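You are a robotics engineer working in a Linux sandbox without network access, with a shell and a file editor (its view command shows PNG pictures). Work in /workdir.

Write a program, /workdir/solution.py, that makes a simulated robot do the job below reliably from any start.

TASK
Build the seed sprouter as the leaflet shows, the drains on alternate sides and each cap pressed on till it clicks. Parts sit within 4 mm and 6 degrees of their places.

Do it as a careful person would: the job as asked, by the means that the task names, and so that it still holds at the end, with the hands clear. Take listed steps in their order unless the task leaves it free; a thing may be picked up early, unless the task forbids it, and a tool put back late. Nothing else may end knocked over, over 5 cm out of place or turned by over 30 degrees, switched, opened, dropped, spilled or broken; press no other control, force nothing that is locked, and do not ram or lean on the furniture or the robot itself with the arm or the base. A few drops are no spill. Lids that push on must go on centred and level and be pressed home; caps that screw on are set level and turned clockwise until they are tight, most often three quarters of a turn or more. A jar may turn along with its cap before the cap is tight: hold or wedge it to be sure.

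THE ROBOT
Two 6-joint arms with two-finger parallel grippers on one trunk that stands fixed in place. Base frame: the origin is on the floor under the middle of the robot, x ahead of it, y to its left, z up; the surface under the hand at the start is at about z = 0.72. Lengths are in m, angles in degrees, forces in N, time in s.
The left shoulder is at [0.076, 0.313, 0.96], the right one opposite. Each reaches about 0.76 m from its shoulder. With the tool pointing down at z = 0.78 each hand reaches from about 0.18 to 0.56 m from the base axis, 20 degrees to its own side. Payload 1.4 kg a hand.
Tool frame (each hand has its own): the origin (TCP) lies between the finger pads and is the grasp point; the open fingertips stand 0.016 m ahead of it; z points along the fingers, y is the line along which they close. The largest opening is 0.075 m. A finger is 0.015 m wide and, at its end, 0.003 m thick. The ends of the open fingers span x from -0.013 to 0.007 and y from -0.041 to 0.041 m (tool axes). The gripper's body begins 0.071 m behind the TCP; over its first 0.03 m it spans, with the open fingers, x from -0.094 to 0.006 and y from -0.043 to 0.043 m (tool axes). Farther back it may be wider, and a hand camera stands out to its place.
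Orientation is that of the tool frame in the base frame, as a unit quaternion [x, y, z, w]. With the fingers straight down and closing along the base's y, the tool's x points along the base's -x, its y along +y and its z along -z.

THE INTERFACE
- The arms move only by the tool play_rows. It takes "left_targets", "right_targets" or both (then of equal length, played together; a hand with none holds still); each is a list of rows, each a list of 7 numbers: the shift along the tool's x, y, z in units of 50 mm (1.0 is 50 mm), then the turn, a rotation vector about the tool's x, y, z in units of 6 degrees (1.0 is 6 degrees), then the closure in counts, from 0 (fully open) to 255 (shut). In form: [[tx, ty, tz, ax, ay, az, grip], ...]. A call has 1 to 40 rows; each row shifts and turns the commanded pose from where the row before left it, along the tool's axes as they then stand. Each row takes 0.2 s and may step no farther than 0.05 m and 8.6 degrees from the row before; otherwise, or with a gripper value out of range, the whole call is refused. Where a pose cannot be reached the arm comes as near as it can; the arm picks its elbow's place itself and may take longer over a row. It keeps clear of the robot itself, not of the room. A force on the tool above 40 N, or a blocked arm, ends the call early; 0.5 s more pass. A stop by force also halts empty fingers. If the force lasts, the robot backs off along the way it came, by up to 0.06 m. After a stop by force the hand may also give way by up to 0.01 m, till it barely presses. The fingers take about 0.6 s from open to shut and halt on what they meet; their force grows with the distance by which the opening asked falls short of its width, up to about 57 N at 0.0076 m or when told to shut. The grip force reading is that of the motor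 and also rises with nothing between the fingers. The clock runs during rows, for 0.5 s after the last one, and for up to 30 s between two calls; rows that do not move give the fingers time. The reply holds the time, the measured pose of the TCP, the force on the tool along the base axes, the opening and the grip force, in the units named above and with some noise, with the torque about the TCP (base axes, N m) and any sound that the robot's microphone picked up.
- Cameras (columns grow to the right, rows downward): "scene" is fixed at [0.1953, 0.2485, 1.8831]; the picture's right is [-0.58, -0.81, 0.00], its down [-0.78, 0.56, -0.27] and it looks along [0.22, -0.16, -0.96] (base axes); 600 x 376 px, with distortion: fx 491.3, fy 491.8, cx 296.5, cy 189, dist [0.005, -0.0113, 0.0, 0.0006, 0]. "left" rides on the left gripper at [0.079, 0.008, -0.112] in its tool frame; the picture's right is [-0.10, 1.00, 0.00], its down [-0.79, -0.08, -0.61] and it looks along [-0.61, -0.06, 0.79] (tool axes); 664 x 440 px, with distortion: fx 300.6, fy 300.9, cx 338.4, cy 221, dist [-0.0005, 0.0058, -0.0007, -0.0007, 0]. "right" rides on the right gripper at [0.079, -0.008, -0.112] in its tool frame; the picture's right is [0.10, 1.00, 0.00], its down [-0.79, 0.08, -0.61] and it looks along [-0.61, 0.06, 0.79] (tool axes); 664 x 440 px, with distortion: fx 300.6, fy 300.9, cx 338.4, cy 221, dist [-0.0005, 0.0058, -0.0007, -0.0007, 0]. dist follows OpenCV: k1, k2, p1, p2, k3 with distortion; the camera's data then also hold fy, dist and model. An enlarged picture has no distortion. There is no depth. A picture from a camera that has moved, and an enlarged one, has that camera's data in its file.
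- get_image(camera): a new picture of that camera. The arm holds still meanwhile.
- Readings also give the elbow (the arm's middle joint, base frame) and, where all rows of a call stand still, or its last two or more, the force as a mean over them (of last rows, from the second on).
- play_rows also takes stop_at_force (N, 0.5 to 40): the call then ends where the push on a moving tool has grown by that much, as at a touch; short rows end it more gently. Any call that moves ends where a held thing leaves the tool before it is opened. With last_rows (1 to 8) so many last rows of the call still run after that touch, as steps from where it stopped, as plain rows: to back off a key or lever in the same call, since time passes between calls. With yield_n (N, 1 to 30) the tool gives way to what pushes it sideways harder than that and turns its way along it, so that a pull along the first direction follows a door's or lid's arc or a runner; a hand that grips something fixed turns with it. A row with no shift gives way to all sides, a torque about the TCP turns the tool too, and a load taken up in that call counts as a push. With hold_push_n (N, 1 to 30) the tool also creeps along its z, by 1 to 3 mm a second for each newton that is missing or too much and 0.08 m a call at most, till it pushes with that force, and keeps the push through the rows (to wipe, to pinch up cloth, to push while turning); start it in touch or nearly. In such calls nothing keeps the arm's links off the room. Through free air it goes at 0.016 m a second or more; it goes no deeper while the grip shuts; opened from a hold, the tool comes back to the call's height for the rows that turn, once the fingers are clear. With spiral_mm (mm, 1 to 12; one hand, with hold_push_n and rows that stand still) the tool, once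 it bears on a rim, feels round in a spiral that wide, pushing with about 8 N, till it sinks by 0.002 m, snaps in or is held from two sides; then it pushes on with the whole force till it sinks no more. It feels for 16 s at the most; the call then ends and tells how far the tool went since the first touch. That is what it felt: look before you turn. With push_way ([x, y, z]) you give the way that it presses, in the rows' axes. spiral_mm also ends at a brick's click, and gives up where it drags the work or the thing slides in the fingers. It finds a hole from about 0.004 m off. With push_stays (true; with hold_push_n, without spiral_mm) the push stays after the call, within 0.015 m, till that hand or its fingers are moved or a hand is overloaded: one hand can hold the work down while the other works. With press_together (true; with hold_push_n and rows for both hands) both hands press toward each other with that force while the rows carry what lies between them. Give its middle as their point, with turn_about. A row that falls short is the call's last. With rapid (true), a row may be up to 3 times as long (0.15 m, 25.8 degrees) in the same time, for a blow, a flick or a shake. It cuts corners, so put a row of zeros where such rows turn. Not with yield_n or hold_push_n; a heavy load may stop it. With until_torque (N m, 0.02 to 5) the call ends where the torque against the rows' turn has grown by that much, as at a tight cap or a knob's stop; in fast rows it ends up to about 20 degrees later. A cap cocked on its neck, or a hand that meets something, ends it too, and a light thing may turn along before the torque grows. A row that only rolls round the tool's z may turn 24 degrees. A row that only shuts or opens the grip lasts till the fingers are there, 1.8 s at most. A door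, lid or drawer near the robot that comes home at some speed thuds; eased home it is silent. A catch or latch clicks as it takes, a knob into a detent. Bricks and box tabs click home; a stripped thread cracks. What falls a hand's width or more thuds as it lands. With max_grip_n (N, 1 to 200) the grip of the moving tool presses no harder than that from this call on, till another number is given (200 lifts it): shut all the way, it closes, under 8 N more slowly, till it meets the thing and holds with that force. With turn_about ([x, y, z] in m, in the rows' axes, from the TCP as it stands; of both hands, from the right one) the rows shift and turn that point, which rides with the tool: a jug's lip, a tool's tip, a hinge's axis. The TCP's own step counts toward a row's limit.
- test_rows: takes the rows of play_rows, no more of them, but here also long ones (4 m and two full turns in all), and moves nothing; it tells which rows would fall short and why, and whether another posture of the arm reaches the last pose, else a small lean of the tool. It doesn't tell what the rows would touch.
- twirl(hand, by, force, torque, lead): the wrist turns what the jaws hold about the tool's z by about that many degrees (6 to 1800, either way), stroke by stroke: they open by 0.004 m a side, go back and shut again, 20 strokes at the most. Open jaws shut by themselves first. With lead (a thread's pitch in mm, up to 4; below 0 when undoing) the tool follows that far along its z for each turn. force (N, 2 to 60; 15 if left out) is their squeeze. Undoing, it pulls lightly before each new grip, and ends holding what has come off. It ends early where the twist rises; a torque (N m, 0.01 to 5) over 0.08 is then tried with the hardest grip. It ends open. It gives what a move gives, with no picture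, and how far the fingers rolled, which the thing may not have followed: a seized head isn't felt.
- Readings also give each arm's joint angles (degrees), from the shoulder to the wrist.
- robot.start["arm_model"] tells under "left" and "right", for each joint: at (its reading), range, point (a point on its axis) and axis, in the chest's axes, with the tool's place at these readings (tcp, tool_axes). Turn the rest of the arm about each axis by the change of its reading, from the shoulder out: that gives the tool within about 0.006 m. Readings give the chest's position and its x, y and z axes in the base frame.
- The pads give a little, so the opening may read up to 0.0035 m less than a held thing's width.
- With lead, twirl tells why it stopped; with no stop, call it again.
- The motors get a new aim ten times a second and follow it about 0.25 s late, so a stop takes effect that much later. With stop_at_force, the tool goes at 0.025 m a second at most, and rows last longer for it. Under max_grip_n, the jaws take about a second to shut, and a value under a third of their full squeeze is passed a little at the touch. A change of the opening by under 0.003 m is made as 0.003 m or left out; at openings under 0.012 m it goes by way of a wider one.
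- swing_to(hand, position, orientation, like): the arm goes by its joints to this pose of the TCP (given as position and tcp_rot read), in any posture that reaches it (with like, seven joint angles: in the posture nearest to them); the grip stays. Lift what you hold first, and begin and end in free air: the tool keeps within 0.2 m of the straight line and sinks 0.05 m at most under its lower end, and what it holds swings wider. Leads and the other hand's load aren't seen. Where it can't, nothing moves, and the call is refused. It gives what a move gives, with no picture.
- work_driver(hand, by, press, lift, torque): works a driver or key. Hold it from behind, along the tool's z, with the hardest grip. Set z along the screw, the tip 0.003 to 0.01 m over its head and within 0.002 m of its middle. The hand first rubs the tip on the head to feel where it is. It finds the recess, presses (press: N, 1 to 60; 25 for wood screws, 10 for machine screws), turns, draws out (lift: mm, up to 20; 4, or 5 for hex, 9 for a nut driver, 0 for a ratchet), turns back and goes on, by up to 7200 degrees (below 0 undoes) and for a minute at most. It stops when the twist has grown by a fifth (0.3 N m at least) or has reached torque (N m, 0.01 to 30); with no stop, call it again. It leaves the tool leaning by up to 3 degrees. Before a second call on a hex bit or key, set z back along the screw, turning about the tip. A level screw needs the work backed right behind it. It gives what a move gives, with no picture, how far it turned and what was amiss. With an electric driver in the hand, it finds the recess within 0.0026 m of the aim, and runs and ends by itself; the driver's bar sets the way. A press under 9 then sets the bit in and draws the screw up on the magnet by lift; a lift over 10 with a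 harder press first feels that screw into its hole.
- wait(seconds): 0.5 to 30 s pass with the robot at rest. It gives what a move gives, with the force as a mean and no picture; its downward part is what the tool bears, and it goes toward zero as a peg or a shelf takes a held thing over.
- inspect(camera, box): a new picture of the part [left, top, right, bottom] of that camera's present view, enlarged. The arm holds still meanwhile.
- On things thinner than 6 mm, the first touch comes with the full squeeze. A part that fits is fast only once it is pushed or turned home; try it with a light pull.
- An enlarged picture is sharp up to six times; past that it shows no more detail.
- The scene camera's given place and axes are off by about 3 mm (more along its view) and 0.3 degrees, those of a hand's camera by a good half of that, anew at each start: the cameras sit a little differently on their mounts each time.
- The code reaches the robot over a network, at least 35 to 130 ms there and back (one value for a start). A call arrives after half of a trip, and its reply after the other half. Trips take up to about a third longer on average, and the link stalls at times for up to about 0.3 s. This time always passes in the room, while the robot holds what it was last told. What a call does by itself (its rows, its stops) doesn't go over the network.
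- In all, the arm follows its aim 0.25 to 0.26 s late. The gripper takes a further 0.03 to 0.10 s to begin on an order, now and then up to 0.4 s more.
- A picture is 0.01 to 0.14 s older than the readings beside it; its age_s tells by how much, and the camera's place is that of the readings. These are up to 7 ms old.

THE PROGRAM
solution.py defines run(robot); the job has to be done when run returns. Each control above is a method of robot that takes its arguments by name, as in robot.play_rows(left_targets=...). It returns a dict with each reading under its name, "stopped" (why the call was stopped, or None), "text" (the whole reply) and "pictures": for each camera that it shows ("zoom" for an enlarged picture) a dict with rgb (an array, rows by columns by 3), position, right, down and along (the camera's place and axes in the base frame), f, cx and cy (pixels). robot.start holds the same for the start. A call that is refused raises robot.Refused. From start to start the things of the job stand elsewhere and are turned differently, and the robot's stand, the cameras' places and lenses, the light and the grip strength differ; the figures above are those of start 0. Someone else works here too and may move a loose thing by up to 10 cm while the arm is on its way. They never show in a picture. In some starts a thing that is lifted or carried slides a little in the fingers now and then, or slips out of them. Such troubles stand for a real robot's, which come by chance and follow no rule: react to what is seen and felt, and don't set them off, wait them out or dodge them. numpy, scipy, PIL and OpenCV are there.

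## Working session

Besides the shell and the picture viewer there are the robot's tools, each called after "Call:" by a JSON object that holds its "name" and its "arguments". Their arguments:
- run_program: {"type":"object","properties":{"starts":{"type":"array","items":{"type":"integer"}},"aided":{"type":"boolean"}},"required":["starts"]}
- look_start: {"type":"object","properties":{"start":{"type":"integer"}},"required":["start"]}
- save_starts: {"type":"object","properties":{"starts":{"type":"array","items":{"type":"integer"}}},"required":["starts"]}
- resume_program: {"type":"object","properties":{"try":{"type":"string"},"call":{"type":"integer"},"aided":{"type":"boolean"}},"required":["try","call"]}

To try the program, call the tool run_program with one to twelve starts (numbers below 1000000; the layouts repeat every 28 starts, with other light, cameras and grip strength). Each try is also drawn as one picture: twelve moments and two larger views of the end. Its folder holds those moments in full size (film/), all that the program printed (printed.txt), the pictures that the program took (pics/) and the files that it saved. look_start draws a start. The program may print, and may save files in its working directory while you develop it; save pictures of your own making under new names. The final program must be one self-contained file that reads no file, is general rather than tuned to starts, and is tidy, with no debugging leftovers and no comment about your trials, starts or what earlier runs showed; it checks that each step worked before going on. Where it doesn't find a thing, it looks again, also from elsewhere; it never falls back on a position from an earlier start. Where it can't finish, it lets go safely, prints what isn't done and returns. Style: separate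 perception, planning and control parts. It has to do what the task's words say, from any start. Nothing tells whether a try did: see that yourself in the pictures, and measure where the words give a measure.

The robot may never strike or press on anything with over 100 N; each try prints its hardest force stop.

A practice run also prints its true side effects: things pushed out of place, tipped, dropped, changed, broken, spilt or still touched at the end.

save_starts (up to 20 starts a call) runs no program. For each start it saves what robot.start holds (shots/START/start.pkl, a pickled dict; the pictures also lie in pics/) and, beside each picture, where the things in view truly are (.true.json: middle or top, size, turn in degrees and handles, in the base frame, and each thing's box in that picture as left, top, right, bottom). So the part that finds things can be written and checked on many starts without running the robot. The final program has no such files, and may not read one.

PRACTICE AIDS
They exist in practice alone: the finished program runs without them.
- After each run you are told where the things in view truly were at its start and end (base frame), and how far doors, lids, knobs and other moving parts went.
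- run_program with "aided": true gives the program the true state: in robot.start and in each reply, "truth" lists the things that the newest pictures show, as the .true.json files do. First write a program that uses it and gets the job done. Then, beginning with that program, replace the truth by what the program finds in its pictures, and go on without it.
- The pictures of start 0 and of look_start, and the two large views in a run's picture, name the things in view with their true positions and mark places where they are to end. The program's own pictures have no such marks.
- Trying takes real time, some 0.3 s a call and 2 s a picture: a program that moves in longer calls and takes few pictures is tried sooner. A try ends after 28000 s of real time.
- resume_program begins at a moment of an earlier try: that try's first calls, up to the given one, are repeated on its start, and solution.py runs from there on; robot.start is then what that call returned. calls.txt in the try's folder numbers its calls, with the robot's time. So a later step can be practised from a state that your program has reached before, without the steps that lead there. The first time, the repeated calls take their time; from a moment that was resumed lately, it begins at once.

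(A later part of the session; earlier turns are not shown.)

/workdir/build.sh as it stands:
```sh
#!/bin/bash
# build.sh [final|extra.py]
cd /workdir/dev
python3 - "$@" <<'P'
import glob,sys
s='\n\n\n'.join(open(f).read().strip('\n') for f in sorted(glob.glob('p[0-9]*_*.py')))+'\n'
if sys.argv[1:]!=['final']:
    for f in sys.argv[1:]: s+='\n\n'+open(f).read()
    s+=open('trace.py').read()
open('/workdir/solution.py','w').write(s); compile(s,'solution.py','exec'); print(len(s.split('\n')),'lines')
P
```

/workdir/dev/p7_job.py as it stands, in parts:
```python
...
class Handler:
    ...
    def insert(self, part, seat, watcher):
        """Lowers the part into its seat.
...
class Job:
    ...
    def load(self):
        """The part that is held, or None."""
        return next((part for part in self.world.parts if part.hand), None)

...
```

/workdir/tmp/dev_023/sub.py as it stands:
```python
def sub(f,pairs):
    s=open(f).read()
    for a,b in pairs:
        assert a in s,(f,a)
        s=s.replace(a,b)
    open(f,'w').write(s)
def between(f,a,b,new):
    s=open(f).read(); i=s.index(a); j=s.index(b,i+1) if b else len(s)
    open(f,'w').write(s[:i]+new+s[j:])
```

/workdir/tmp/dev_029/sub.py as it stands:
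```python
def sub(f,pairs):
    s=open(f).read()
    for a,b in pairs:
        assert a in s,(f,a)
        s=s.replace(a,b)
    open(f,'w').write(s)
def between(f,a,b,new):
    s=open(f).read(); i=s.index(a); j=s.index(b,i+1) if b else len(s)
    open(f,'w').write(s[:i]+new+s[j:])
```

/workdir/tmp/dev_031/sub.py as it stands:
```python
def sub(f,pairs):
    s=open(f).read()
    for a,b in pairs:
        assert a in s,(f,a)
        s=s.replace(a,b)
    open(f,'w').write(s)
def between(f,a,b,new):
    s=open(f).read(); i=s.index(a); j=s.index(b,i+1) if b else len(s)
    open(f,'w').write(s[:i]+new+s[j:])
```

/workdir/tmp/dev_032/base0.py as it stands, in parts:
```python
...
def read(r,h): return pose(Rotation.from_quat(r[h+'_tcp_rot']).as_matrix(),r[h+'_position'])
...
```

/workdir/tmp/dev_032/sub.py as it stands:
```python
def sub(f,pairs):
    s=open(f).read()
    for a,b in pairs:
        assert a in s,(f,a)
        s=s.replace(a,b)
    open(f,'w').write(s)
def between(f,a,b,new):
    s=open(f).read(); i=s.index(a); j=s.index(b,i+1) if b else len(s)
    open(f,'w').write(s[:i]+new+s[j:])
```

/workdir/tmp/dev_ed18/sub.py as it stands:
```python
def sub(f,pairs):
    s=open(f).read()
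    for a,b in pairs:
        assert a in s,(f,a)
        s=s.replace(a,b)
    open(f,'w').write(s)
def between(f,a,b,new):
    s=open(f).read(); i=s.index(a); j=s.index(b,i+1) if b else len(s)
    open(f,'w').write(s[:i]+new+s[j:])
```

```bash
cd /workdir && cat tmp/ed24.py; wc -l dev/p*.py; diff -r tmp/dev_032 dev | grep -v "^Only" | head -300
```

```text
from sub import *
sub('p5_plan.py',[
('''        return [top - MM * UP - (((middle - outline) @ way).max() + beyond * MM) * way for beyond in (1.5, -1.5, -4.5)]
''','''        far_edge = top - MM * UP - ((middle - outline) @ way).max() * way
        return [far_edge - beyond * MM * way for beyond in (3, 1.5, -1.5, -4.5)]
'''),
('costs += [2.5 * rank +','costs += [0.7 * rank ** 2 +')])
sub('p7_job.py',[('ATTEMPTS, DRAGS = 14, 7','ATTEMPTS, DRAGS = 14, 10')])
   550 dev/p1_geometry.py
   260 dev/p2_fit.py
   212 dev/p3_find.py
   520 dev/p4_world.py
   496 dev/p5_plan.py
   123 dev/p6_motion.py
   572 dev/p7_job.py
     6 dev/pv.py
  2739 total
diff -r tmp/dev_032/p1_geometry.py dev/p1_geometry.py
391c391,393
< STAND = Shape("stand", None, (360, 900, 1400), [Box((-100, -440, 785), (168, 440, 862)), Cylinder(45, 0, 1400, -30)])
---
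> # The robot's own stand: its beam, its mast and the head on that.
> STAND = Shape("stand", None, (360, 900, 1610), [Box((-100, -440, 785), (168, 440, 862)), Cylinder(45, 0, 1550, -30),
>                                                 Box((-70, -115, 1530), (0, 115, 1610))])
diff -r tmp/dev_032/p2_fit.py dev/p2_fit.py
101,102c101,102
<     """Which of the points these bodies hide from the eye."""
<     hidden = np.zeros(len(points), bool)
---
>     """Which of the points these bodies, or the robot's stand, hide from the eye."""
>     hidden = STAND.hides(points, eye)
diff -r tmp/dev_032/p3_find.py dev/p3_find.py
171a172,187
> def wrong_end(picture, shape, frame, others):
>     """Whether a cap shows its other end than it would at this frame. The top is plain, and the bore is dark."""
>     eye = apply(inverse(frame), picture.eye)
>     z = float(np.clip(eye[2], 0, shape.size[2]))
>     if shape not in CAPS or abs(eye[2] - z) < 0.25 * length(eye):
>         return False
>     ring = np.array([rot_z(angle * DEG)[:, 0] for angle in range(0, 360, 20)]) * shape.size[0] / 2
>     points = apply(frame, np.vstack([0.25 * ring, 0.75 * ring]) + z * UP)
>     pixels = picture.project(points)
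>     shown = (picture.shows(pixels) & ~hidden_by(others, points, picture.eye)).reshape(2, -1).all(0)
>     if shown.mean() < 0.6:
>         return False
>     middle, rim = np.median(sample(picture.tones, pixels[None])[0].sum(1).reshape(2, -1)[:, shown], axis=1)
>     return middle < 0.8 * rim if z else middle > 0.9 * rim
> 
> 
diff -r tmp/dev_032/p4_world.py dev/p4_world.py
360a361,362
>             if not part.hand and wrong_end(picture, part.shape, fit.frame, others):
>                 return False
487c489
<         best, bound, fitter = None, 0.0, fit_widely if shape in DIVIDERS else fit_edges
---
>         best, bound, fitter, others = None, 0.0, fit_widely if shape in DIVIDERS else fit_edges, self.world.bodies()
492c494
<             fit = fitter(picture, shape, guess, wide, self.world.bodies())
---
>             fit = fitter(picture, shape, guess, wide, others)
494c496
<             if score > bound and not self._taken(shape, fit.frame):
---
>             if score > bound and not self._taken(shape, fit.frame) and not wrong_end(picture, shape, fit.frame, others):
diff -r tmp/dev_032/p5_plan.py dev/p5_plan.py
45c45,46
<         return [top - MM * UP - (((middle - outline) @ way).max() + beyond * MM) * way for beyond in (1.5, -1.5, -4.5)]
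---
>         far_edge = top - MM * UP - ((middle - outline) @ way).max() * way
>         return [far_edge - beyond * MM * way for beyond in (3, 1.5, -1.5, -4.5)]
394c395
<             costs += [2.5 * rank + (lean / 40) ** 2 for (rank, _), (lean, _) in stances]
---
>             costs += [0.7 * rank ** 2 + (lean / 40) ** 2 for (rank, _), (lean, _) in stances]
diff -r tmp/dev_032/p7_job.py dev/p7_job.py
189,190c189,193
<         """Draws the part over the table with the tips of the shut fingers."""
<         motion, hand = self.motion, carry.hand
---
>         """Draws the part over the table with the tips of the shut fingers.
> 
>         A cap is watched from stroke to stroke, since tips that slide to its near edge would tip it over.
>         """
>         world, motion, hand = self.world, self.motion, carry.hand
194c197
<         start = self.world.read[hand]
---
>         start, way = world.read[hand], 1.1 * (carry.seat.frame - part.frame)[:3, 3]
196,197c199,209
<         way = (carry.seat.frame - part.frame)[:3, 3]
<         motion.push(hand, [shifted(start, share * way) for share in np.linspace(0, 1.1, 6)], 3.0)
---
>         hold = (part.frame - world.tool(hand))[:3, 3]
>         strokes = math.ceil(length(way) / (5 * MM)) if part.shape in CAPS else 1
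>         for stroke in range(strokes):
>             before = world.tool(hand)
>             shares = (stroke + np.linspace(0, 1, 6)) / strokes
>             motion.push(hand, [shifted(start, share * way) for share in shares], 3.0)
>             part.frame = shifted(part.frame, 0.5 * (world.tool(hand) - before)[:3, 3] * (1, 1, 0))
>             world.loosen(part, on_table(part.shape, 3 * MM, 5 * DEG))
>             if strokes == 1 or self.eyes.look(hand, part) is False \
>                     or length((part.frame - world.tool(hand))[:2, 3] - hold[:2]) > 5 * MM:
>                 break
410c422
<     ATTEMPTS, DRAGS = 14, 7
---
>     ATTEMPTS, DRAGS = 14, 10
```

```bash
cd /workdir && ./build.sh final && awk 'length>120' solution.py | wc -l && cp solution.py tmp/final_034.py && ./build.sh && cd dev && (time timeout 500 python3 t6.py 030 2>&1 | tail -30)
```

```text
2746 lines
0
2836 lines
Traceback (most recent call last):
  File "/workdir/dev/t6.py", line 60, in <module>
    for run in sys.argv[1:]: simulate(run,surveyed_world(run),*LAY[int(run.split('start')[1])%28])
                                          ~~~~~~~~~~~~~~^^^^^
  File "/workdir/dev/t6.py", line 5, in surveyed_world
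    w=World(Replay(run).start); parts,fx,err=pickle.load(open(f'/workdir/tmp/world_{run}.pkl','rb'))
            ~~~~~~^^^^^
  File "/workdir/dev/replay.py", line 7, in __init__
    s.d=f'/workdir/runs/{run}'; s.plays,start=pickle.loads(zlib.decompress(open(s.d+'/plays.bin','rb').read()))
                                                                           ~~~~^^^^^^^^^^^^^^^^^^^^^^^
FileNotFoundError: [Errno 2] No such file or directory: '/workdir/runs/030/plays.bin'
real	0m0.447s
user	0m0.585s
sys	0m0.037s
```

```bash
cd /workdir && cat dev/p7_job.py
```

```text
# Poses to look from: swing toward the arm's own side, distance from its axis, height and lean.
VIEWPOINTS = {"left": ((-42, 0.25, 1.0, 3), (-12, 0.23, 1.01, 0), (22, 0.22, 1.01, 0),
                       (14, 0.40, 1.0, 15), (-12, 0.42, 1.0, 15), (-35, 0.42, 1.0, 15)),
              "right": ((-40, 0.25, 1.0, 3), (-28, 0.42, 1.0, 15), (0, 0.42, 1.0, 15), (-5, 0.23, 1.01, 0))}
PARKED = (10, 0.23, 0.99, 10)
KIT = [DISH, SEED_TRAY, SEED_TRAY, SEED_TRAY, WATER_TRAY, LID, holder_shape(HOLDER_SLOTS), VENT_CAP] + [SIPHON_CAP] * 4


def viewpoint(hand, swing, distance, z, lean):
    heading = ARMS[hand].side * swing * DEG
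    return tool_pose(np.r_[ARMS[hand].base[:2] + distance * rot_z(heading)[:2, 0], z], heading, lean * DEG)


class Scout:
    """Moves the cameras about to find the kit's parts, and to find them again when they are gone."""

    def __init__(self, world, eyes, planner, motion):
        self.world, self.eyes, self.planner, self.motion = world, eyes, planner, motion
        self.missing, self.fallen = list(KIT), False
        self.last_loss = np.array([0.5, 0.0, TABLE])
        self.dice = np.random.default_rng(0)

    def park(self, hand):
        self.motion.travel(hand, viewpoint(hand, *PARKED))

    def scan(self, camera, wanted=None):
        """Looks for the missing parts, or only for the wanted ones, from where the camera is."""
        for shape in self.eyes.scan(camera, wanted or self.missing, self.fallen):
            self.missing.remove(shape)
        self.fallen &= bool(self.missing)
        self.planner.mark_ground()

    def scan_from(self, hand, view):
        """Scans from a viewpoint, or from where the hand is if it can't get there."""
        try:
            self.park(other_hand(hand))
            self.motion.grip(hand, 0.0)
            self.motion.travel(hand, viewpoint(hand, *view))
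        except Mishap as mishap:
            print(mishap)
        self.scan(hand)

    def survey(self):
        """Looks over the whole table.

        The dish, as the scene camera sees it, gives the hands' cameras a first bearing.
        """
        for hand in HANDS:
            self.motion.grip(hand, 0.0)
            self.park(hand)
        if DISH in self.missing:
            self.scan("scene", [DISH])
        for hand in HANDS:
            for view in VIEWPOINTS[hand]:
                self.scan_from(hand, view)
        self.park("right")
        for part in self.world.parts:
            if part.shape in (DISH, *TRAYS):
                self.eyes.look("scene", part)
        self.eyes.find_fixtures()

    def search(self):
        """Looks for what is missing: from where the cameras are, from the viewpoints, and from near them."""
        def remoteness(choice):
            camera = self.world.lens[choice[0]].moved(viewpoint(choice[0], *choice[1]) @ self.world.mount(choice[0]))
            return length(camera.project(self.last_loss) - camera.centre) + 1000 * length(camera.eye - self.last_loss)

        for camera in HANDS + ("scene",):
            if self.missing:
                self.scan(camera)
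        choices = [(hand, view) for hand in HANDS if not self.world.held(hand) for view in VIEWPOINTS[hand]]
        choices.sort(key=remoteness)
        for stray in (0, 1):
            for hand, view in choices:
                if self.missing:
                    self.scan_from(hand, view + stray * self.dice.uniform(-1, 1, 4) * (14, 0.04, 0.0, 6))
            if self.missing:
                self.fallen = True
                self.scan("scene")

    def forget(self, part):
        """Counts the part as missing. Unless it stood on the table and can't topple, it may now lie any way round."""
        self.last_loss = (self.world.frame(part)[:3, 3] + part.picked_at) / 2 if part.hand else part.frame[:3, 3]
        off_table = bool(part.hand) or self.last_loss[2] > TABLE + 3 * MM or tilt_of(part.frame) > 2 * DEG
        self.fallen |= off_table or part.shape in CAPS
        self.world.parts.remove(part)
        self.missing.append(kind_of(part.shape))

    def find_stack(self, camera, top):
        """Looks for the stack, which is not where it was."""
        if not any(self.eyes.follow(eye, top) for eye in (camera, "scene", other_hand(camera))) and not top.built:
            self.forget(top)

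    def check_around(self, hand, place, without):
        """Makes sure that the loose parts near a place, where the hand is about to go down, have not been moved."""
        for part in self.world.loose():
            if part is not without and length((part.frame[:3, 3] - place)[:2]) < 0.17 + part.shape.size[1] / 2:
                looks = []
                for camera in (hand, "scene", other_hand(hand)):
                    if True not in looks and self.eyes.in_view(camera, part):
                        looks.append(self.eyes.look(camera, part, nudge(part), self.eyes.SURE))
                if False in looks and True not in looks:
                    self.forget(part)
                    raise Mishap(f"the {part.shape.name} has been moved")


class Handler:
    """Takes, drags, sets down and fits single parts, and checks each move in pictures."""

    def __init__(self, world, eyes, planner, motion, scout):
        self.world, self.eyes, self.planner, self.motion, self.scout = world, eyes, planner, motion, scout
        self.wary = True

    def approach(self, part, hand, grasp, heights):
        """Comes down to the grasp by these heights, measuring the part at each."""
        def above(height):
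            return shifted(self.world.frame(part) @ grasp, height * UP)

        self.motion.travel(hand, above(heights[0]))
        for height in heights:
            within, first = 1.5 * MM + 0.07 * height, height == heights[0]
            if height < 20 * MM and self.world.vagueness(hand, part) > 4 * MM:
                self.give_up(part, f"the {part.shape.name} cannot be made out")
            for _ in range(3):
                self.motion.settle(hand, above(height), within)
                there = self.eyes.look(hand, part, nudge(part), self.eyes.SURE if first else 0.5)
                if there is False:
                    self.give_up(part, f"the {part.shape.name} is not where it was")
                if size_of(step_between(self.world.tool(hand), above(height))) < within:
                    break
            if first and self.wary:
                self.scout.check_around(hand, above(0.0)[:3, 3], there and part)

    def give_up(self, part, reason):
        """Stops reaching for a part, which then has to be found anew unless the other hand has it."""
        if not part.hand:
            self.scout.forget(part)
        raise Mishap(reason)

    def touch_down(self, part, hand, grasp, beyond):
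        """Comes down to a grasp, and aims so far beyond it that the fingertips bear lightly on something."""
        self.approach(part, hand, grasp, (PICK_HEIGHTS[-1], 25 * MM, 6 * MM))
        self.motion.inch(hand, ((part.frame @ grasp - self.world.tool(hand))[2, 3] - beyond) * UP)

    def take(self, source, carry):
        """Takes the part that the source offers, from where it stands or from the other hand, and gives it."""
        world, motion, hand, grasps = self.world, self.motion, carry.hand, grasps_of(source.shape)
        part, giver = source.part, source.part.hand
        if not giver:
            self.scout.park(other_hand(hand))
        motion.grip(hand, grasps.approach)
        if source.shape is FLAT_DIVIDER:
            self.touch_down(part, hand, carry.grasp, 6.5 * MM)
        else:
            self.approach(part, hand, source.offset @ carry.grasp, PICK_HEIGHTS[::-1])
        motion.grip(hand, 0.0)
        if not self.holds(hand, source.shape):
            motion.grip(hand, grasps.approach)
            self.give_up(part, f"the fingers missed the {source.shape.name}")
        if source.rest:
            part.shape, part = source.rest, world.add(source.shape, part.frame @ source.offset, spread(MM, DEG))
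        else:
            part.shape, part.frame = source.shape, part.frame @ source.offset
        world.pinch(part, hand, carry.grasp)
        if source.shape is FLAT_DIVIDER:
            world.loosen(part, slide(part))
        if giver:
            motion.grip(giver, grasps_of(FLAT_DIVIDER).approach)
            motion.back_off(giver, 50 * MM)
        motion.lift(hand, PICK_HEIGHTS[-1])
        self.see_held(hand, part)
        return part

    def pass_over(self, part, seat):
        """Turns a divider that was picked up flat onto its edge, and takes it with the other hand.

        Tells whether there was a way.
        """
        meeting = self.planner.meeting(part, seat)
        if meeting:
            tool, source, carry = meeting
            self.scout.park(carry.hand)
            self.motion.travel(part.hand, tool)
            self.see_held(part.hand, part)
            self.take(source, carry)
        return bool(meeting)

    def drag(self, part, carry):
        """Draws the part over the table with the tips of the shut fingers.

        A cap is watched from stroke to stroke, since tips that slide to its near edge would tip it over.
        """
        world, motion, hand = self.world, self.motion, carry.hand
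        self.scout.park(other_hand(hand))
        motion.grip(hand, 0.0)
        self.touch_down(part, hand, carry.grasp, 3.5 * MM)
        start, way = world.read[hand], 1.1 * (carry.seat.frame - part.frame)[:3, 3]
        motion.push(hand, [start], 3.0)
        hold = (part.frame - world.tool(hand))[:3, 3]
        strokes = math.ceil(length(way) / (5 * MM)) if part.shape in CAPS else 1
        for stroke in range(strokes):
            before = world.tool(hand)
            shares = (stroke + np.linspace(0, 1, 6)) / strokes
            motion.push(hand, [shifted(start, share * way) for share in shares], 3.0)
            part.frame = shifted(part.frame, 0.5 * (world.tool(hand) - before)[:3, 3] * (1, 1, 0))
            world.loosen(part, on_table(part.shape, 3 * MM, 5 * DEG))
            if strokes == 1 or self.eyes.look(hand, part) is False \
                    or length((part.frame - world.tool(hand))[:2, 3] - hold[:2]) > 5 * MM:
                break
        motion.lift(hand, PICK_HEIGHTS[-1])
        self.scout.forget(part)

    def holds(self, hand, shape):
        """Whether the fingers stand as far apart as they do on this shape."""
        opening = self.world.opening[hand]
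        return opening > 0.8 * MM and abs(opening - grasps_of(shape).width) < 3.6 * MM

    def see_held(self, camera, part):
        """Measures a held part, which may have slid a little or far. Tells what a look tells."""
        self.feel_held(part)
        seen = self.eyes.look(camera, part, slide(part))
        return self.eyes.look(camera, part, slide(part, 2.5)) if seen is False else seen

    def feel_held(self, part):
        if not self.holds(part.hand, part.shape):
            raise Mishap(f"the {part.shape.name} slipped out")

    def miss(self, part, seat, height=0.0):
        """The step from this height over the seat to where the part is."""
        step = step_between(shifted(seat.frame, height * UP), self.world.frame(part))
        step[5] *= bool(part.shape.period)
        return step

    def proud(self, part, seat):
        """How far the highest corner of the part stands over where it should be."""
        return (apply(self.world.frame(part), part.shape.corners) - apply(seat.frame, part.shape.corners))[:, 2].max()

    def sits(self, part, seat):
        """Whether a part sits on the seat. A divider gets more leeway, since it may lean and its ends are hidden."""
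        weights = (0.6, 0.2, 1, 1, 0.5, 1) if part.shape is DIVIDER else 1
        miss = axes_of(seat.frame).T @ self.miss(part, seat) * weights
        return length(miss[:2]) < 2.8 * MM and abs(self.proud(part, seat)) < 4 * MM and length(miss[3:]) < 4.5 * DEG

    def bring(self, part, seat, height, within):
        """Brings the held part to this height over its seat."""
        self.motion.settle(part.hand, shifted(seat.frame, height * UP) @ inverse(part.frame), within)

    def lower(self, part, seat):
        """Lowers the part till something bears it.

        A cap goes in short steps, so that it presses little if it catches.
        """
        stride, give = (2.5 * MM, 2.8 * MM) if part.shape in CAPS else (5 * MM, 4 * MM)
        for _ in range(14):
            left = self.miss(part, seat)[2]
            if left < -5 * MM or self.motion.lag(part.hand) > (1.2 * MM if left < 2 * MM else give):
                break
            self.motion.inch(part.hand, -min(stride, max(left + 0.5 * MM, 2 * MM)) * UP)

    def plumb(self, hand, base, watcher):
        """By the cap that the hand holds, draws the layers within their play till the top one is over the dish."""
        dish, creep = self.world.dish(), on_table(DISH, 1.5 * MM, 0.5 * DEG)
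        for _ in range(6):
            self.world.loosen(base, creep)
            if not self.eyes.look(watcher, base, nudge(base)):
                return
            self.world.loosen(dish, creep, [part for part in self.world.parts if part.built and part is not base])
            astray = self.eyes.look(watcher, dish) is False
            offset = (dish.frame - base.frame)[:3, 3] * (1, 1, 0)
            if astray or length(offset) < 1.2 * MM:
                return
            self.motion.inch(hand, offset * min(1.0, 3 * MM / length(offset)))

    def watch(self, part, base, watcher):
        """Measures the held part against its base, and makes sure that both are as expected."""
        self.feel_held(part)
        seen = there = None
        if part.shape not in (LID, *TRAYS) or watcher not in HANDS:
            there = self.eyes.look(part.hand, base, nudge(base))
        if part.shape not in CAPS:
            seen, there = self.eyes.compare(watcher, part, base)
        if there is False:
            self.check_base(base, watcher)
        missed = not seen and self.see_held(watcher, part) is False
        if missed and watcher in HANDS and not self.see_held(part.hand, part):
            self.world.loosen(part, slide(part))
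            raise Mishap(f"the {part.shape.name} is not seen in the fingers as expected")

    def check_base(self, base, watcher):
        """Makes sure that the part to build on is still where it was."""
        if self.eyes.look(watcher, base, nudge(base)) is False and watcher in HANDS:
            self.scout.find_stack(watcher, base)
            raise Mishap(f"the {base.shape.name} is not where it was")

    def press(self, hand):
        """Presses straight down, harder and harder, till a click is heard or the push is as hard as a cap can need."""
        line = self.world.read[hand]
        for force in np.arange(6.0, 35.0, 3.5):
            line = shifted(line, (self.world.read[hand] - line)[2, 3] * UP)
            if not self.motion.clicked and self.world.force[hand][2] < 31:
                self.motion.push(hand, [line], force)
        self.motion.push(hand, [line], 0.0)

    def let_go(self, part, seat):
        hand = part.hand
        self.world.hand_over(part, None)
        self.motion.grip(hand, grasps_of(part.shape).release)
        self.world.loosen(part, spread(MM, DEG))
        self.motion.lift(hand, seat.heights[-1])

    def carry_over(self, part, seat):
        """Carries the held part to where its way down to the seat begins."""
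        self.scout.park(other_hand(part.hand))
        self.motion.travel(part.hand, shifted(seat.frame, seat.entry * UP) @ inverse(part.frame))
        self.see_held(part.hand, part)

    def set_down(self, part, seat):
        """Sets the held part down on the table, and measures where it has come to stand."""
        hand = part.hand
        self.carry_over(part, seat)
        if self.wary:
            self.scout.check_around(hand, seat.frame[:3, 3], part)
        self.bring(part, seat, seat.gates[0], 1.5 * MM)
        self.lower(part, seat)
        self.let_go(part, seat)
        self.world.reset(part, levelled(part.frame, TABLE), nudge(part))
        if toppled(seat.frame) or self.eyes.look(hand, part) is False:
            self.scout.forget(part)

    def post_watcher(self, part, seat):
        """Sets the free hand where its camera sees the seat. Gives the camera that is to watch."""
        watcher = other_hand(part.hand)
        lookout = self.planner.lookout(watcher, part, seat)
        if lookout is None:
            self.scout.park(watcher)
            return "scene"
        self.motion.grip(watcher, 0.0)
        self.motion.travel(watcher, lookout)
        return watcher

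    def align(self, part, seat, watcher, stops):
        """Leads the part down by these stops (height and leeway), measuring it against the base at each."""
        for height, within in stops:
            for grace in (0, 0, 0.3, 0.6, 1, 1, 1):
                self.bring(part, seat, height, 0.7 * within)
                self.watch(part, seat.base, watcher)
                if size_of(self.miss(part, seat, height), part.shape.size[1] / 2) < within + grace * MM:
                    break
            else:
                raise Mishap(f"the {part.shape.name} does not line up")

    def insert(self, part, seat, watcher):
        """Lowers the part into its seat.

        Where it catches, it is lifted and lined up anew, a little farther aside each time.
        """
        stops = [(seat.entry, 5 * MM), (seat.gates[0] + 10 * MM, 2 * MM)]
        for count in 4 * self.planner.setbacks + np.arange(4):
            spiral = rot_z(137.5 * DEG * count)[:, 0] * math.sqrt(count % 16) * 0.45 * MM
            aside = pose(None, spiral) if part.shape in CAPS and not stops else pose()
            self.align(part, seat.moved(aside), watcher, stops + [(gate, 0.7 * MM) for gate in seat.gates])
            self.motion.clicked, stops = False, []
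            self.lower(part, seat)
            if part.shape in CAPS:
                self.see_held(watcher, part)
            else:
                self.watch(part, seat.base, watcher)
            if self.proud(part, seat) < 4 * MM or self.motion.clicked:
                return
            self.motion.lift(part.hand, seat.gates[0])
            self.world.loosen(part, slide(part, 0.4))
            self.world.loosen(seat.base, on_table(seat.base.shape, 1.5 * MM, DEG))
            self.check_base(seat.base, watcher)
        raise Mishap(f"the {part.shape.name} does not go in")

    def install(self, part, seat):
        """Fits the held part onto its seat, and checks that it sits there."""
        hand, base = part.hand, seat.base
        self.carry_over(part, seat)
        watcher = self.post_watcher(part, seat)
        self.check_base(base, watcher)
        self.insert(part, seat, watcher)
        if part.shape in CAPS:
            self.press(hand)
        fast = part.shape in CAPS and self.motion.clicked
        if fast and watcher in HANDS:
            self.plumb(hand, base, watcher)
        self.let_go(part, seat)
        self.eyes.look(watcher, base, nudge(base))
        if fast:
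            self.world.reset(part, seat.frame, spread(0.5 * MM, 0.5 * DEG))
        else:
            self.check_seating(part, seat, (watcher, hand))

    def check_seating(self, part, seat, cameras):
        """Measures a part that was let go, and makes sure that it sits right. One good look at a divider will do."""
        for slack in (spread(2 * MM, 2 * DEG), spread(7 * MM, 7 * DEG)):
            seen = False
            for camera in cameras:
                if not (seen and part.shape is DIVIDER and self.sits(part, seat)):
                    seen |= bool(self.eyes.look(camera, part, slack))
            if seen:
                break
        else:
            self.scout.forget(part)
            raise Mishap(f"the {part.shape.name} is not on its seat")
        if part.shape in CAPS:
            raise Mishap(f"the {part.shape.name} has not clicked")
        if not self.sits(part, seat):
            raise Mishap(f"the {part.shape.name} does not sit right")


# The leaflet's steps: the part, and for a tray the side of its drain (degrees from straight ahead).
LEAFLET = [(SEED_TRAY, -90), (DIVIDER, None), (SIPHON_CAP, None), (SEED_TRAY, 90), (DIVIDER, None), (SIPHON_CAP, None),
           (SEED_TRAY, -90), (DIVIDER, None), (SIPHON_CAP, None), (WATER_TRAY, 90), (SIPHON_CAP, None),
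           (LID, None), (VENT_CAP, None)]


class Job:
    """Works through the leaflet, with several attempts at each step."""

    ATTEMPTS, DRAGS = 14, 10
    PATIENCE = 2700.0

    def __init__(self, robot):
        self.world = World(robot.start)
        self.eyes, self.planner = Eyes(robot, self.world), Planner(self.world)
        self.motion = Motion(robot, self.world, self.planner)
        self.scout = Scout(self.world, self.eyes, self.planner, self.motion)
        self.handler = Handler(self.world, self.eyes, self.planner, self.motion, self.scout)
        self.stack, self.drags, self.shunted = [], 0, []

    def load(self):
        """The part that is held, or None."""
        return next((part for part in self.world.parts if part.hand), None)

    def top(self):
        """The part that the next one goes on."""
        if not self.stack and not self.world.loose(DISH):
            raise Mishap("the dish is not found")
        return (self.stack or self.world.loose(DISH))[-1]

    def lasting(self):
        """The bodies that will be in the way till the end."""
        return [(TOWER, levelled(self.top().frame, TABLE))] + self.world.fixtures

    def clear_way(self, part):
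        """Brings the part nearer, or turns it up, if it is out of reach or would be once the sprouter has grown."""
        later = self.lasting()
        if part.shape in (DISH, DIVIDER, *HOLDERS) or self.planner.within_reach(part.shape, part.frame, later):
            return
        if carry := self.planner.rescue(part, later):
            self.handler.set_down(self.handler.take(Source(part), carry), carry.seat)
        elif part.shape in DRAG_STANCES and self.drags < self.DRAGS and (carry := self.planner.drag(part, later)):
            self.drags += 1
            self.handler.drag(part, carry)
        if carry or self.make_room(part.frame[:3, 3], 0.14):
            self.scout.search()

    def make_room(self, place, radius):
        """Moves the nearest loose tray or lid away from a place where it may bar or hide a part.

        Tells whether it did.
        """
        distances = {part: length((part.frame[:3, 3] - place)[:2])
                     for part in self.world.loose() if part.shape in (LID, *TRAYS)}
        for part in sorted(distances, key=distances.get):
            if 0 < distances[part] < radius and self.shunted.count(part.shape) < 2:
                self.shunted.append(part.shape)
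                shunned = [(part.shape, part.frame), (SIPHON_CAP, upright(*place[:2], TABLE))]
                if carry := self.planner.rescue(part, self.lasting(), shunned):
                    self.handler.set_down(self.handler.take(Source(part), carry), carry.seat)
                    return True
        return False

    def attempt(self, shape, side):
        """Brings a step of the leaflet nearer to its end. Tells whether it is done."""
        self.scout.search()
        if not self.load():
            if self.scout.fallen and self.make_room(self.scout.last_loss, 0.2):
                self.scout.search()
            for part in self.world.loose():
                if part in self.world.parts and (self.planner.setbacks < 4 or kind_of(part.shape) is shape):
                    self.clear_way(part)
        part, goal = self.load(), seat_on(self.top(), shape, side)
        for loose, turn in itertools.product(self.world.loose(shape), grasps_of(shape).turns):
            if shape not in CAPS and self.handler.sits(loose, goal.moved(turn)):
                return self.tick_off(loose)
        if part:
            seat = None if self.planner.setbacks % 4 == 3 and part.shape is not DIVIDER else goal
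        else:
            source, carry = self.planner.fetch(shape, goal)
            if not carry:
                for part in self.world.loose(shape):
                    self.make_room(part.frame[:3, 3], 0.18)
                raise Mishap(f"no {shape.name} is within reach")
            part, seat = self.handler.take(source, carry), carry.seat
        if seat and part.shape is FLAT_DIVIDER and shape is DIVIDER and self.handler.pass_over(part, goal):
            seat = goal
        seat = seat and part.shape is shape and self.planner.placing(part, [seat])
        if seat and seat.base:
            self.handler.install(part, seat)
            return self.tick_off(part)
        self.put_away(part, seat)
        return False

    def tick_off(self, part):
        """Counts a part as built in."""
        self.top().built = part.built = True
        self.stack += [part] * (part.shape in (LID, *TRAYS))
        return True

    def put_away(self, part, seat=None):
        """Sets the held part down on the table."""
        seat = seat or self.planner.resting(part)
        if not seat:
            raise Mishap(f"there is no free place for the {part.shape.name}")
        self.handler.set_down(part, seat)

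    def recover(self):
        """Notes what has left the fingers, and gets the hands clear."""
        for hand in HANDS:
            part = self.world.held(hand)
            if part and not self.handler.holds(hand, part.shape):
                self.scout.forget(part)
            if self.planner.clearance(hand) < 15 * MM:
                self.motion.lift(hand, 55 * MM)

    def persist(self, action, attempts, until=np.inf):
        """Repeats an action, recovering from mishaps, till it tells that it is done or the time is up.

        Tells whether it did.
        """
        troubled, setbacks = False, 0
        for _ in range(attempts):
            if self.world.time > until:
                break
            self.handler.wary = setbacks < attempts // 2
            self.planner.reconsider(setbacks)
            try:
                if troubled:
                    self.recover()
                troubled = False
                if action():
                    return True
            except Mishap as mishap:
                print(mishap)
                troubled, setbacks = True, setbacks + 1
        return False

    def finish(self):
        """Sets down what is still held, and takes both hands away."""
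        if self.load():
            self.put_away(self.load())
        for hand in HANDS:
            self.scout.park(hand)
        return True

    def run(self):
        """Builds the sprouter as far as it can, tells what isn't done, and ends with the hands clear."""
        self.persist(lambda: self.scout.survey() or True, 2)
        for index, (shape, side) in enumerate(LEAFLET):
            if not self.persist(lambda: self.attempt(shape, side), self.ATTEMPTS, self.PATIENCE):
                print("Not done:", ", ".join(shape.name for shape, _ in LEAFLET[index:]))
                break
        else:
            print("The sprouter is built.")
        self.persist(lambda: self.recover() or self.finish(), 3)


def run(robot):
    Job(robot).run()
```

```bash
cd /workdir/dev && ls ../tmp/world_* | head -40; (time timeout 550 python3 t6.py 023_start24 023_start15 022_start64 022_start61 2>&1 | tail -30)
```

```text
../tmp/world_022_start56.pkl
../tmp/world_022_start57.pkl
../tmp/world_022_start58.pkl
../tmp/world_022_start59.pkl
../tmp/world_022_start60.pkl
../tmp/world_022_start61.pkl
../tmp/world_022_start62.pkl
../tmp/world_022_start63.pkl
../tmp/world_022_start64.pkl
../tmp/world_022_start65.pkl
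../tmp/world_022_start66.pkl
../tmp/world_022_start67.pkl
../tmp/world_023_start14.pkl
../tmp/world_023_start15.pkl
../tmp/world_023_start16.pkl
../tmp/world_023_start17.pkl
../tmp/world_023_start18.pkl
../tmp/world_023_start19.pkl
../tmp/world_023_start20.pkl
../tmp/world_023_start21.pkl
../tmp/world_023_start22.pkl
../tmp/world_023_start23.pkl
../tmp/world_023_start24.pkl
../tmp/world_023_start25.pkl
../tmp/world_029_start71.pkl
../tmp/world_029_start80.pkl
../tmp/world_030_start68.pkl
../tmp/world_030_start70.pkl
../tmp/world_030_start72.pkl
../tmp/world_030_start73.pkl
../tmp/world_030_start74.pkl
../tmp/world_030_start75.pkl
../tmp/world_030_start77.pkl
../tmp/world_030_start79.pkl
../tmp/world_030_start88.pkl
../tmp/world_030_start89.pkl
../tmp/world_030_start92.pkl
../tmp/world_030_start93.pkl
24 [drag sip 6.7/66] . . . . . . . . . . si9/55 . . | end 29@13 mid 25@12 wall 20@7 rows 973 30s
15 [drag sip 5.9/62] . FAIL-div . . FAIL-div si4/38 . FAIL-div si5/45 . si6/52 . . | end 29@13 mid 26@10 rows 767 27s
64 [rescue sip 11.8/55] . . . . . . . . . . si4/30 . . | end 29@13 mid 26@12 rows 993 33s
61 [drag lid 2.6/38] . . . . . . . . si4/45 R5.3/0:wa2/20 si5/49 . ve4/30 | end 24@13 mid 25@4 rows 1079 40s
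real	2m10.204s
user	2m9.058s
sys	0m0.073s
```

```bash
cd /workdir/dev && cat t6.py | head -70; python3 - <<'P'
import pickle,sys
sys.path.insert(0,'.')
exec(open('/workdir/tmp/final_034.py').read())
for r in ('023_start15','029_start71'):
    parts,fx,err=pickle.load(open(f'/workdir/tmp/world_{r}.pkl','rb'))
    print(r,[(p[0],np.round(p[1][:3,3],3).tolist()) if isinstance(p,tuple) else p for p in parts])
P
```

```text
from s7 import *
from replay import Replay
LAY=layouts()
def surveyed_world(run):
    w=World(Replay(run).start); parts,fx,err=pickle.load(open(f'/workdir/tmp/world_{run}.pkl','rb'))
    w.error[:]=err
    for n,s,F in parts: w.add(shp(n,s),F,spread(MM,DEG))
    w.fixtures=[({f[0].name:f[0] for f in FIXTURES}[n],G) for n,G in fx]
    return w
def put(w,h,T): w.read[h]=w.reading_for(h,T)
REST={h:viewpoint(h,*PARKED) for h in HANDS}
def simulate(run,w,F,dish):
    t0=time.time(); P=Planner(w); P.mark_ground(); top=w.loose(DISH)[0]; top.built=True; near={}; rows=[0]
    def go(h,T,tag):
        r=P.route(h,T)
        if r is None: out.append('NOROUTE-'+tag)
        else:
            M=Motion(None,w,P); pace=1.0
            if isinstance(r,tuple): r,g=r; pace=np.clip(g/0.025,0.35,1)
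            rows[0]+=len(M.eased([w.read[h],*r],pace))
            pts,room=P.cloud(h,ARMS[h].solve(r),w.opening[h],w.held(h),stride=2)
            g=(gaps(pts,[(p.shape,p.frame) for p in w.parts if not p.hand],table=False)-room).min(1); d=np.minimum(np.linalg.norm(pts-pts[0],axis=-1).mean(1),np.linalg.norm(pts-pts[-1],axis=-1).mean(1))
            near['end']=min(near.get('end',(1e9,)),(g[-1]/MM,len(out)))
            if (d>0.03).any(): near['mid']=min(near.get('mid',(1e9,)),(g[d>0.03].min()/MM,len(out)))
            pts,room=P.cloud(h,ARMS[h].solve(r),w.opening[h],w.held(h),stride=3)
            for name,f in [('leaflet',lambda Q,d:wedge(F,Q))]+list(ROOM.items()):
                near[name]=min(near.get(name,(1e9,)),((f(pts,dish)-room).min()/MM,len(out)))
        put(w,h,T)
    for h in HANDS: put(w,h,REST[h]); w.opening[h]=0.0
    out=[]; later=[(TOWER,top.frame)]+w.fixtures
    def move(p,c,heights=0.07):
        h=c.hand; w.opening[h]=grasps_of(p.shape).approach; go(h,shifted(p.frame@c.grasp,0.07*UP),'pick')
        p.hand=h; p.frame=inverse(c.grasp); w.opening[h]=grasps_of(p.shape).width; go(h,shifted(c.seat.frame@c.grasp,c.seat.entry*UP),'carry')
    def done(p,c):
        h=c.hand; put(w,h,shifted(c.seat.frame@c.grasp,c.seat.heights[-1]*UP)); p.hand=None; p.frame=c.seat.frame
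        go(other_hand(h),REST[other_hand(h)],'park'); w.opening[h]=0; go(h,REST[h],'park')
    lean=lambda c: round(math.acos(-c.grasp[2,2])/DEG)
    for sh,side in LEAFLET:
        for p in w.loose():
            if p.shape.colour!='wood' and not P.within_reach(p.shape,p.frame,later):
                c=P.rescue(p,later); tag='rescue'
                if c: move(p,c); done(p,c)
                elif p.shape in (LID,*CAPS):
                    c=P.drag(p,later); tag='drag'
                    if c: go(c.hand,shifted(p.frame@c.grasp,0.07*UP),'drag'); p.frame=c.seat.frame; put(w,c.hand,shifted(p.frame@c.grasp,0.07*UP)); go(c.hand,REST[c.hand],'park')
                out.append('[%s %s %s]'%(tag,p.shape.name[:3],c and '%.1f/%d'%(c.cost,lean(c))))
        seat=seat_on(top,sh,side); src,c=P.fetch(sh,seat); tag=''
        if not c: out.append('FAIL-'+sh.name[:3]); continue
        p=src.part
        if src.rest: p.shape=src.rest; p=w.add(sh,p.frame@src.offset,spread(MM,DEG))
        if c.seat.base is None:
            tag='R%.1f/%d:'%(c.cost,lean(c)); move(p,c); done(p,c); c=P.carry(sh,p.frame,seat,w.bodies([p]))
        move(p,c); o=other_hand(c.hand); Lk=P.lookout(o,p,c.seat)
        if Lk is not None: go(o,Lk,'look')
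        done(p,c); p.built=True
        if sh in (LID,*TRAYS): top=p
        out.append(('%s%s%.0f/%d'%(tag,sh.name[:2],c.cost,lean(c)) if c.cost>4 or tag else '.')+(' NOLOOK' if Lk is None else ''))
    print(run[9:],' '.join(out),'|',' '.join('%s %.0f@%d'%(k,*v) for k,v in near.items() if v[0]<30),'rows %d %.0fs'%(rows[0],time.time()-t0),flush=True)
if __name__=='__main__':
    for run in sys.argv[1:]: simulate(run,surveyed_world(run),*LAY[int(run.split('start')[1])%28])Traceback (most recent call last):
  File "<stdin>", line 6, in <module>
TypeError: 'NoneType' object is not subscriptable
```

```bash
cd /workdir/dev && python3 - <<'P'
import pickle,numpy as np
for r in ('023_start15','029_start71'):
    parts,fx,err=pickle.load(open(f'/workdir/tmp/world_{r}.pkl','rb'))
    print(r,[(p[0],p[1],np.round(p[2][:3,3],3).tolist()) for p in parts])
P
timeout 300 python3 t6.py 029_start71; grep -n "holder\|wood" ../runs/023_start15/printed.txt | head -10
```

```text
023_start15 [('seed tray', None, [0.437, 0.218, 0.72]), ('drip dish', None, [0.473, 0.05, 0.72]), ('vent cap', None, [0.587, 0.316, 0.72]), ('siphon cap', None, [0.655, 0.303, 0.72]), ('siphon cap', None, [0.691, 0.173, 0.72]), ('water tray', None, [0.366, -0.124, 0.72]), ('seed tray', None, [0.473, 0.38, 0.72]), ('seed tray', None, [0.493, 0.546, 0.72]), ('lid', None, [0.678, -0.275, 0.72]), ('siphon cap', None, [0.73, 0.544, 0.72]), ('siphon cap', None, [0.662, 0.26, 0.72])]
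029_start71 [('seed tray', None, [0.437, 0.217, 0.72]), ('drip dish', None, [0.473, 0.049, 0.72]), ('vent cap', None, [0.587, 0.314, 0.72]), ('siphon cap', None, [0.655, 0.301, 0.72]), ('siphon cap', None, [0.691, 0.172, 0.72]), ('water tray', None, [0.366, -0.124, 0.72]), ('seed tray', None, [0.474, 0.379, 0.72]), ('seed tray', None, [0.493, 0.545, 0.72]), ('lid', None, [0.678, -0.277, 0.72]), ('siphon cap', None, [0.731, 0.542, 0.72]), ('siphon cap', None, [0.663, 0.259, 0.72]), ('divider holder', (-40, 0, 40), [0.404, -0.314, 0.72])]
71 [drag sip 5.9/62] . . . . . si4/38 . . si5/45 . si6/52 . . | end 29@13 mid 25@2 rows 966 32s
```

```bash
cd /workdir && ./build.sh && rm -rf tmp/dev_034 && mkdir tmp/dev_034 && cp dev/p[0-9]*.py tmp/dev_034/ && python3 -c "
exec(open('solution.py').read()); print('ok', run)"; cat dev/trace.py | head -100
```

```text
2836 lines
ok <function run at 0x7f2419cb9940>


# ---- dev tracing ----
import pickle, time, traceback, os
_T=open('trace.txt','w'); _S={'n':0,'t':0.0,'truth':{},'job':None}
def log(*a): print('%4d %6.1f'%(_S['n'],_S['t']),*a,file=_T,flush=True)
def fmt(step): return '[%s|%s]'%(' '.join('%.1f'%x for x in step[:3]/MM),' '.join('%.1f'%x for x in step[3:]/DEG))
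def where(F): return '(%.0f,%.0f,%.1f y%.1f t%.1f)'%(F[0,3]/MM,F[1,3]/MM,(F[2,3]-TABLE)/MM,yaw_of(F)/DEG,tilt_of(F)/DEG)
class _Spy:
    def __init__(s,r): s._r=r; s.start=r.start; s.Refused=r.Refused
    def __getattr__(s,name):
        f=getattr(s._r,name)
        def g(**k):
            r=f(**k); _S['n']+=1; _S['t']=r.get('time_s',_S['t'])
            if 'truth' in r: _S['truth']=r['truth']
            if name=='play_rows':
                _S.setdefault('plays',[]).append((_S['n'],k,{a:b for a,b in r.items() if a not in ('pictures','text','truth')}))
                h='left' if 'left_targets' in k else 'right'; rows=np.array(k[h+'_targets']); o={a:b for a,b in k.items() if not a.endswith('_targets')}
                log('   play',h[0],len(rows),'d=%.1f'%(np.linalg.norm(rows[:,:3].sum(0))*50),'g%d'%rows[-1,6],'(%.1f %.1f %.1f)'%tuple((np.array(r[h+'_position'])-TABLE*UP)/MM),'F',r[h+'_force'],'o=%.1f'%(r[h+'_opening']/MM),o or '',r['stopped'] or '')
                extra=[l for l in r['text'].split('\n') if not l.startswith(('left_','right_','chest','time_s')) and 'joints allow' not in l]
                if any(extra): log('   TEXT',' / '.join(extra)[:600])
            return r
        return g
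_fit0=fit_edges
def fit_edges(picture,shape,guess,doubt,others=()):
    f=_fit0(picture,shape,guess,doubt,others)
    log('     fit',picture.camera[0],'x%.1f'%(picture.focal[0]/(491 if picture.camera=='scene' else 300)),shape.name,'n%d m%.2f %.2f r%.2f s%.2f'%(f.seen,f.main,f.minor,f.rings,f.score),fmt(step_between(guess,f.frame)),'sd',fmt(np.sqrt(np.diag(doubt))))
    _S.setdefault('fits',[]).append((_S['n'],picture.camera,picture.pose.copy(),np.packbits(picture.hidden),shape.name,getattr(shape,'slots',None),guess.copy(),doubt.copy(),f.frame.copy(),[(o.name,getattr(o,'slots',None),F.copy()) for o,F in others],bool(picture.lens.any())))
    return f
def _safe(f,*a,**k):
    try: log(f(*a,**k))
    except Exception as e: log('TRACE ERROR',repr(e))
def _wrap(cls,name,before=None,after=None):
    if not hasattr(cls,name): return
    f=getattr(cls,name)
    def g(self,*a,**k):
        if before: _safe(before,self,*a,**k)
        r=f(self,*a,**k)
        if after: _safe(after,self,r,*a,**k)
        return r
    setattr(cls,name,g)
def _true(part):
    T=_S['truth']; T=T.get('things',T) if isinstance(T,dict) else T
    if isinstance(T,dict): T=sum(T.values(),[])
    T=[t for t in T if part.shape.name.split()[-1]==t['name'].split()[-1]]
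    if not T: return ''
    m=apply(part.frame,part.shape.middle); t=min(T,key=lambda t:length(m-t['centre']))
    return 'err %s true t%s'%(np.round((m-t['centre'])/MM).astype(int),t.get('tilt'))
def _rel(j,part,seat): return fmt(j.miss(part,seat))
_wrap(World,'add',after=lambda w,r,*a,**k:'ADD %s %s %s'%(r.shape.name,where(r.frame),_true(r)))
_wrap(Handler,'take',before=lambda j,s,c:'TAKE %s %s %s lean %.0f cost %.1f %s'%(s.shape.name,where(j.world.frame(s.part)@s.offset),c.hand,math.acos(-c.grasp[2,2])/DEG,c.cost,'' if c.seat.base else 'RELAY'),
      after=lambda j,r,s,c:' held off plan %s'%fmt(step_between(inverse(c.grasp),r.frame)))
_wrap(Planner,'meeting',after=lambda P,r,p,s:'MEETING none' if r is None else 'MEETING giver %s %s taker cost %.1f'%(where(r[0]),np.round(P.world.joints_for(p.hand,r[0])/DEG),r[2].cost))
_wrap(Job,'make_room',before=lambda j,p,r:'MAKE ROOM %s %.2f'%(np.round(p,2),r))
_wrap(World,'vagueness',after=lambda w,r,c,p:'  vague %s %.1f'%(p.shape.name,r/MM))
_wrap(Scout,'forget',before=lambda S,p:'FORGET %s %s'%(p.shape.name,where(S.world.frame(p))))
_wrap(Handler,'set_down',before=lambda j,p,s:'SET DOWN %s %s'%(p.shape.name,where(s.frame)))
_wrap(Handler,'drag',before=lambda j,p,c:'DRAG %s %s %s lean %.0f cost %.1f to %s'%(p.shape.name,where(p.frame),c.hand,math.acos(-c.grasp[2,2])/DEG,c.cost,where(c.seat.frame)))
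_wrap(Handler,'install',before=lambda j,p,s:'INSTALL %s on %s'%(p.shape.name,where(s.base.frame)),after=lambda j,r,p,s:'DONE %s rel %s at %s'%(p.shape.name,_rel(j,p,s),where(p.frame)))
_wrap(Handler,'bring',before=lambda j,p,s,h,*a,**k:'  bring to %.1f from %s'%(h/MM,_rel(j,p,s)))
_wrap(Handler,'lower',before=lambda j,p,s,*a:'  LOWER from %s in hand %s'%(_rel(j,p,s),where(p.frame)),after=lambda j,r,p,s,*a:'  lowered %s lag %.1f'%(_rel(j,p,s),j.motion.lag(p.hand)/MM))
_wrap(Handler,'press',after=lambda j,r,h:'  PRESSED clicked %s'%(j.motion.clicked))
_wrap(Handler,'let_go',before=lambda j,p,s,*a,**k:'  let go at %s'%_rel(j,p,s))
_wrap(Motion,'push',after=lambda m,r,h,R,f:'  pushed %.1f F %s drift %s'%(f,m.world.force[h],fmt(step_between(R[-1],m.world.read[h]))))
_wrap(World,'loosen',before=lambda w,p,d,*a:'     loosen %s %.1f'%(p.shape.name,math.sqrt(np.diag(d)[:3].max())/MM))
_wrap(Scout,'survey',after=lambda j,r:'SURVEY missing %s errors %s\n'%([s.name for s in j.missing],[np.round(j.world.error[j.world.arm_states[h][:6]]/DEG,1) for h in HANDS])+'\n'.join('      %s %s'%(p.shape.name,where(p.frame)) for p in j.world.parts)+''.join('\n      fixture %s %s'%(s.name,where(F)) for s,F in j.world.fixtures))
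_wrap(Planner,'lookout',after=lambda P,r,h,p,s:'  lookout none' if r is None else '  lookout %s'%np.round(((r@P.world.mount(h))[:3,3]-s.frame[:3,3])/MM))
def _toff(j,b):
    T=_S['truth']; T=T.get('things',T) if isinstance(T,dict) else T
    if isinstance(T,dict): T=sum(T.values(),[])
    for t in T:
        if t['name']=='white drip dish': _S['dish']=t
    return 'base %s dish %s'%(_true(b),_true(j.world.dish()))
_wrap(Job,'tick_off',before=lambda j,p:'  tick %s'%p.shape.name)
_off=lambda j,b:np.round((b.frame-[q for q in j.world.parts if q.shape is DISH][0].frame)[:2,3]/MM,1)
_wrap(Handler,'plumb',before=lambda j,h,b,w:'  plumb from %s'%_off(j,b),after=lambda j,r,h,b,w:'  PLUMB %s %s'%(_off(j,b),_toff(j,b)))
_wrap(Motion,'inch',before=lambda m,h,s:'   inch %s lag %.1f'%(np.round(s/MM,1),m.lag(h)/MM))
_wrap(Job,'run',after=lambda j,r:'END stack '+' '.join('%s(%.1f,%.1f)'%(p.shape.name[:4],*((p.frame-[q for q in j.world.parts if q.shape is DISH][0].frame)[:2,3]/MM)) for p in j.stack))
_mi=Mishap.__init__
def _mish(self,*a): _mi(self,*a); log('MISHAP',*a)
Mishap.__init__=_mish
_run0=run
def run(robot):
    t0=time.process_time()
    try: _run0(_Spy(robot))
    except BaseException: log(traceback.format_exc()); raise
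    finally:
        import zlib
        open('plays.bin','wb').write(zlib.compress(pickle.dumps((_S.get('plays',[]),{a:b for a,b in robot.start.items() if a not in ('pictures','text','truth')}))))
        open('fits.bin','wb').write(zlib.compress(pickle.dumps(_S.get('fits',[])))); log('END cpu %.0f'%(time.process_time()-t0))
```

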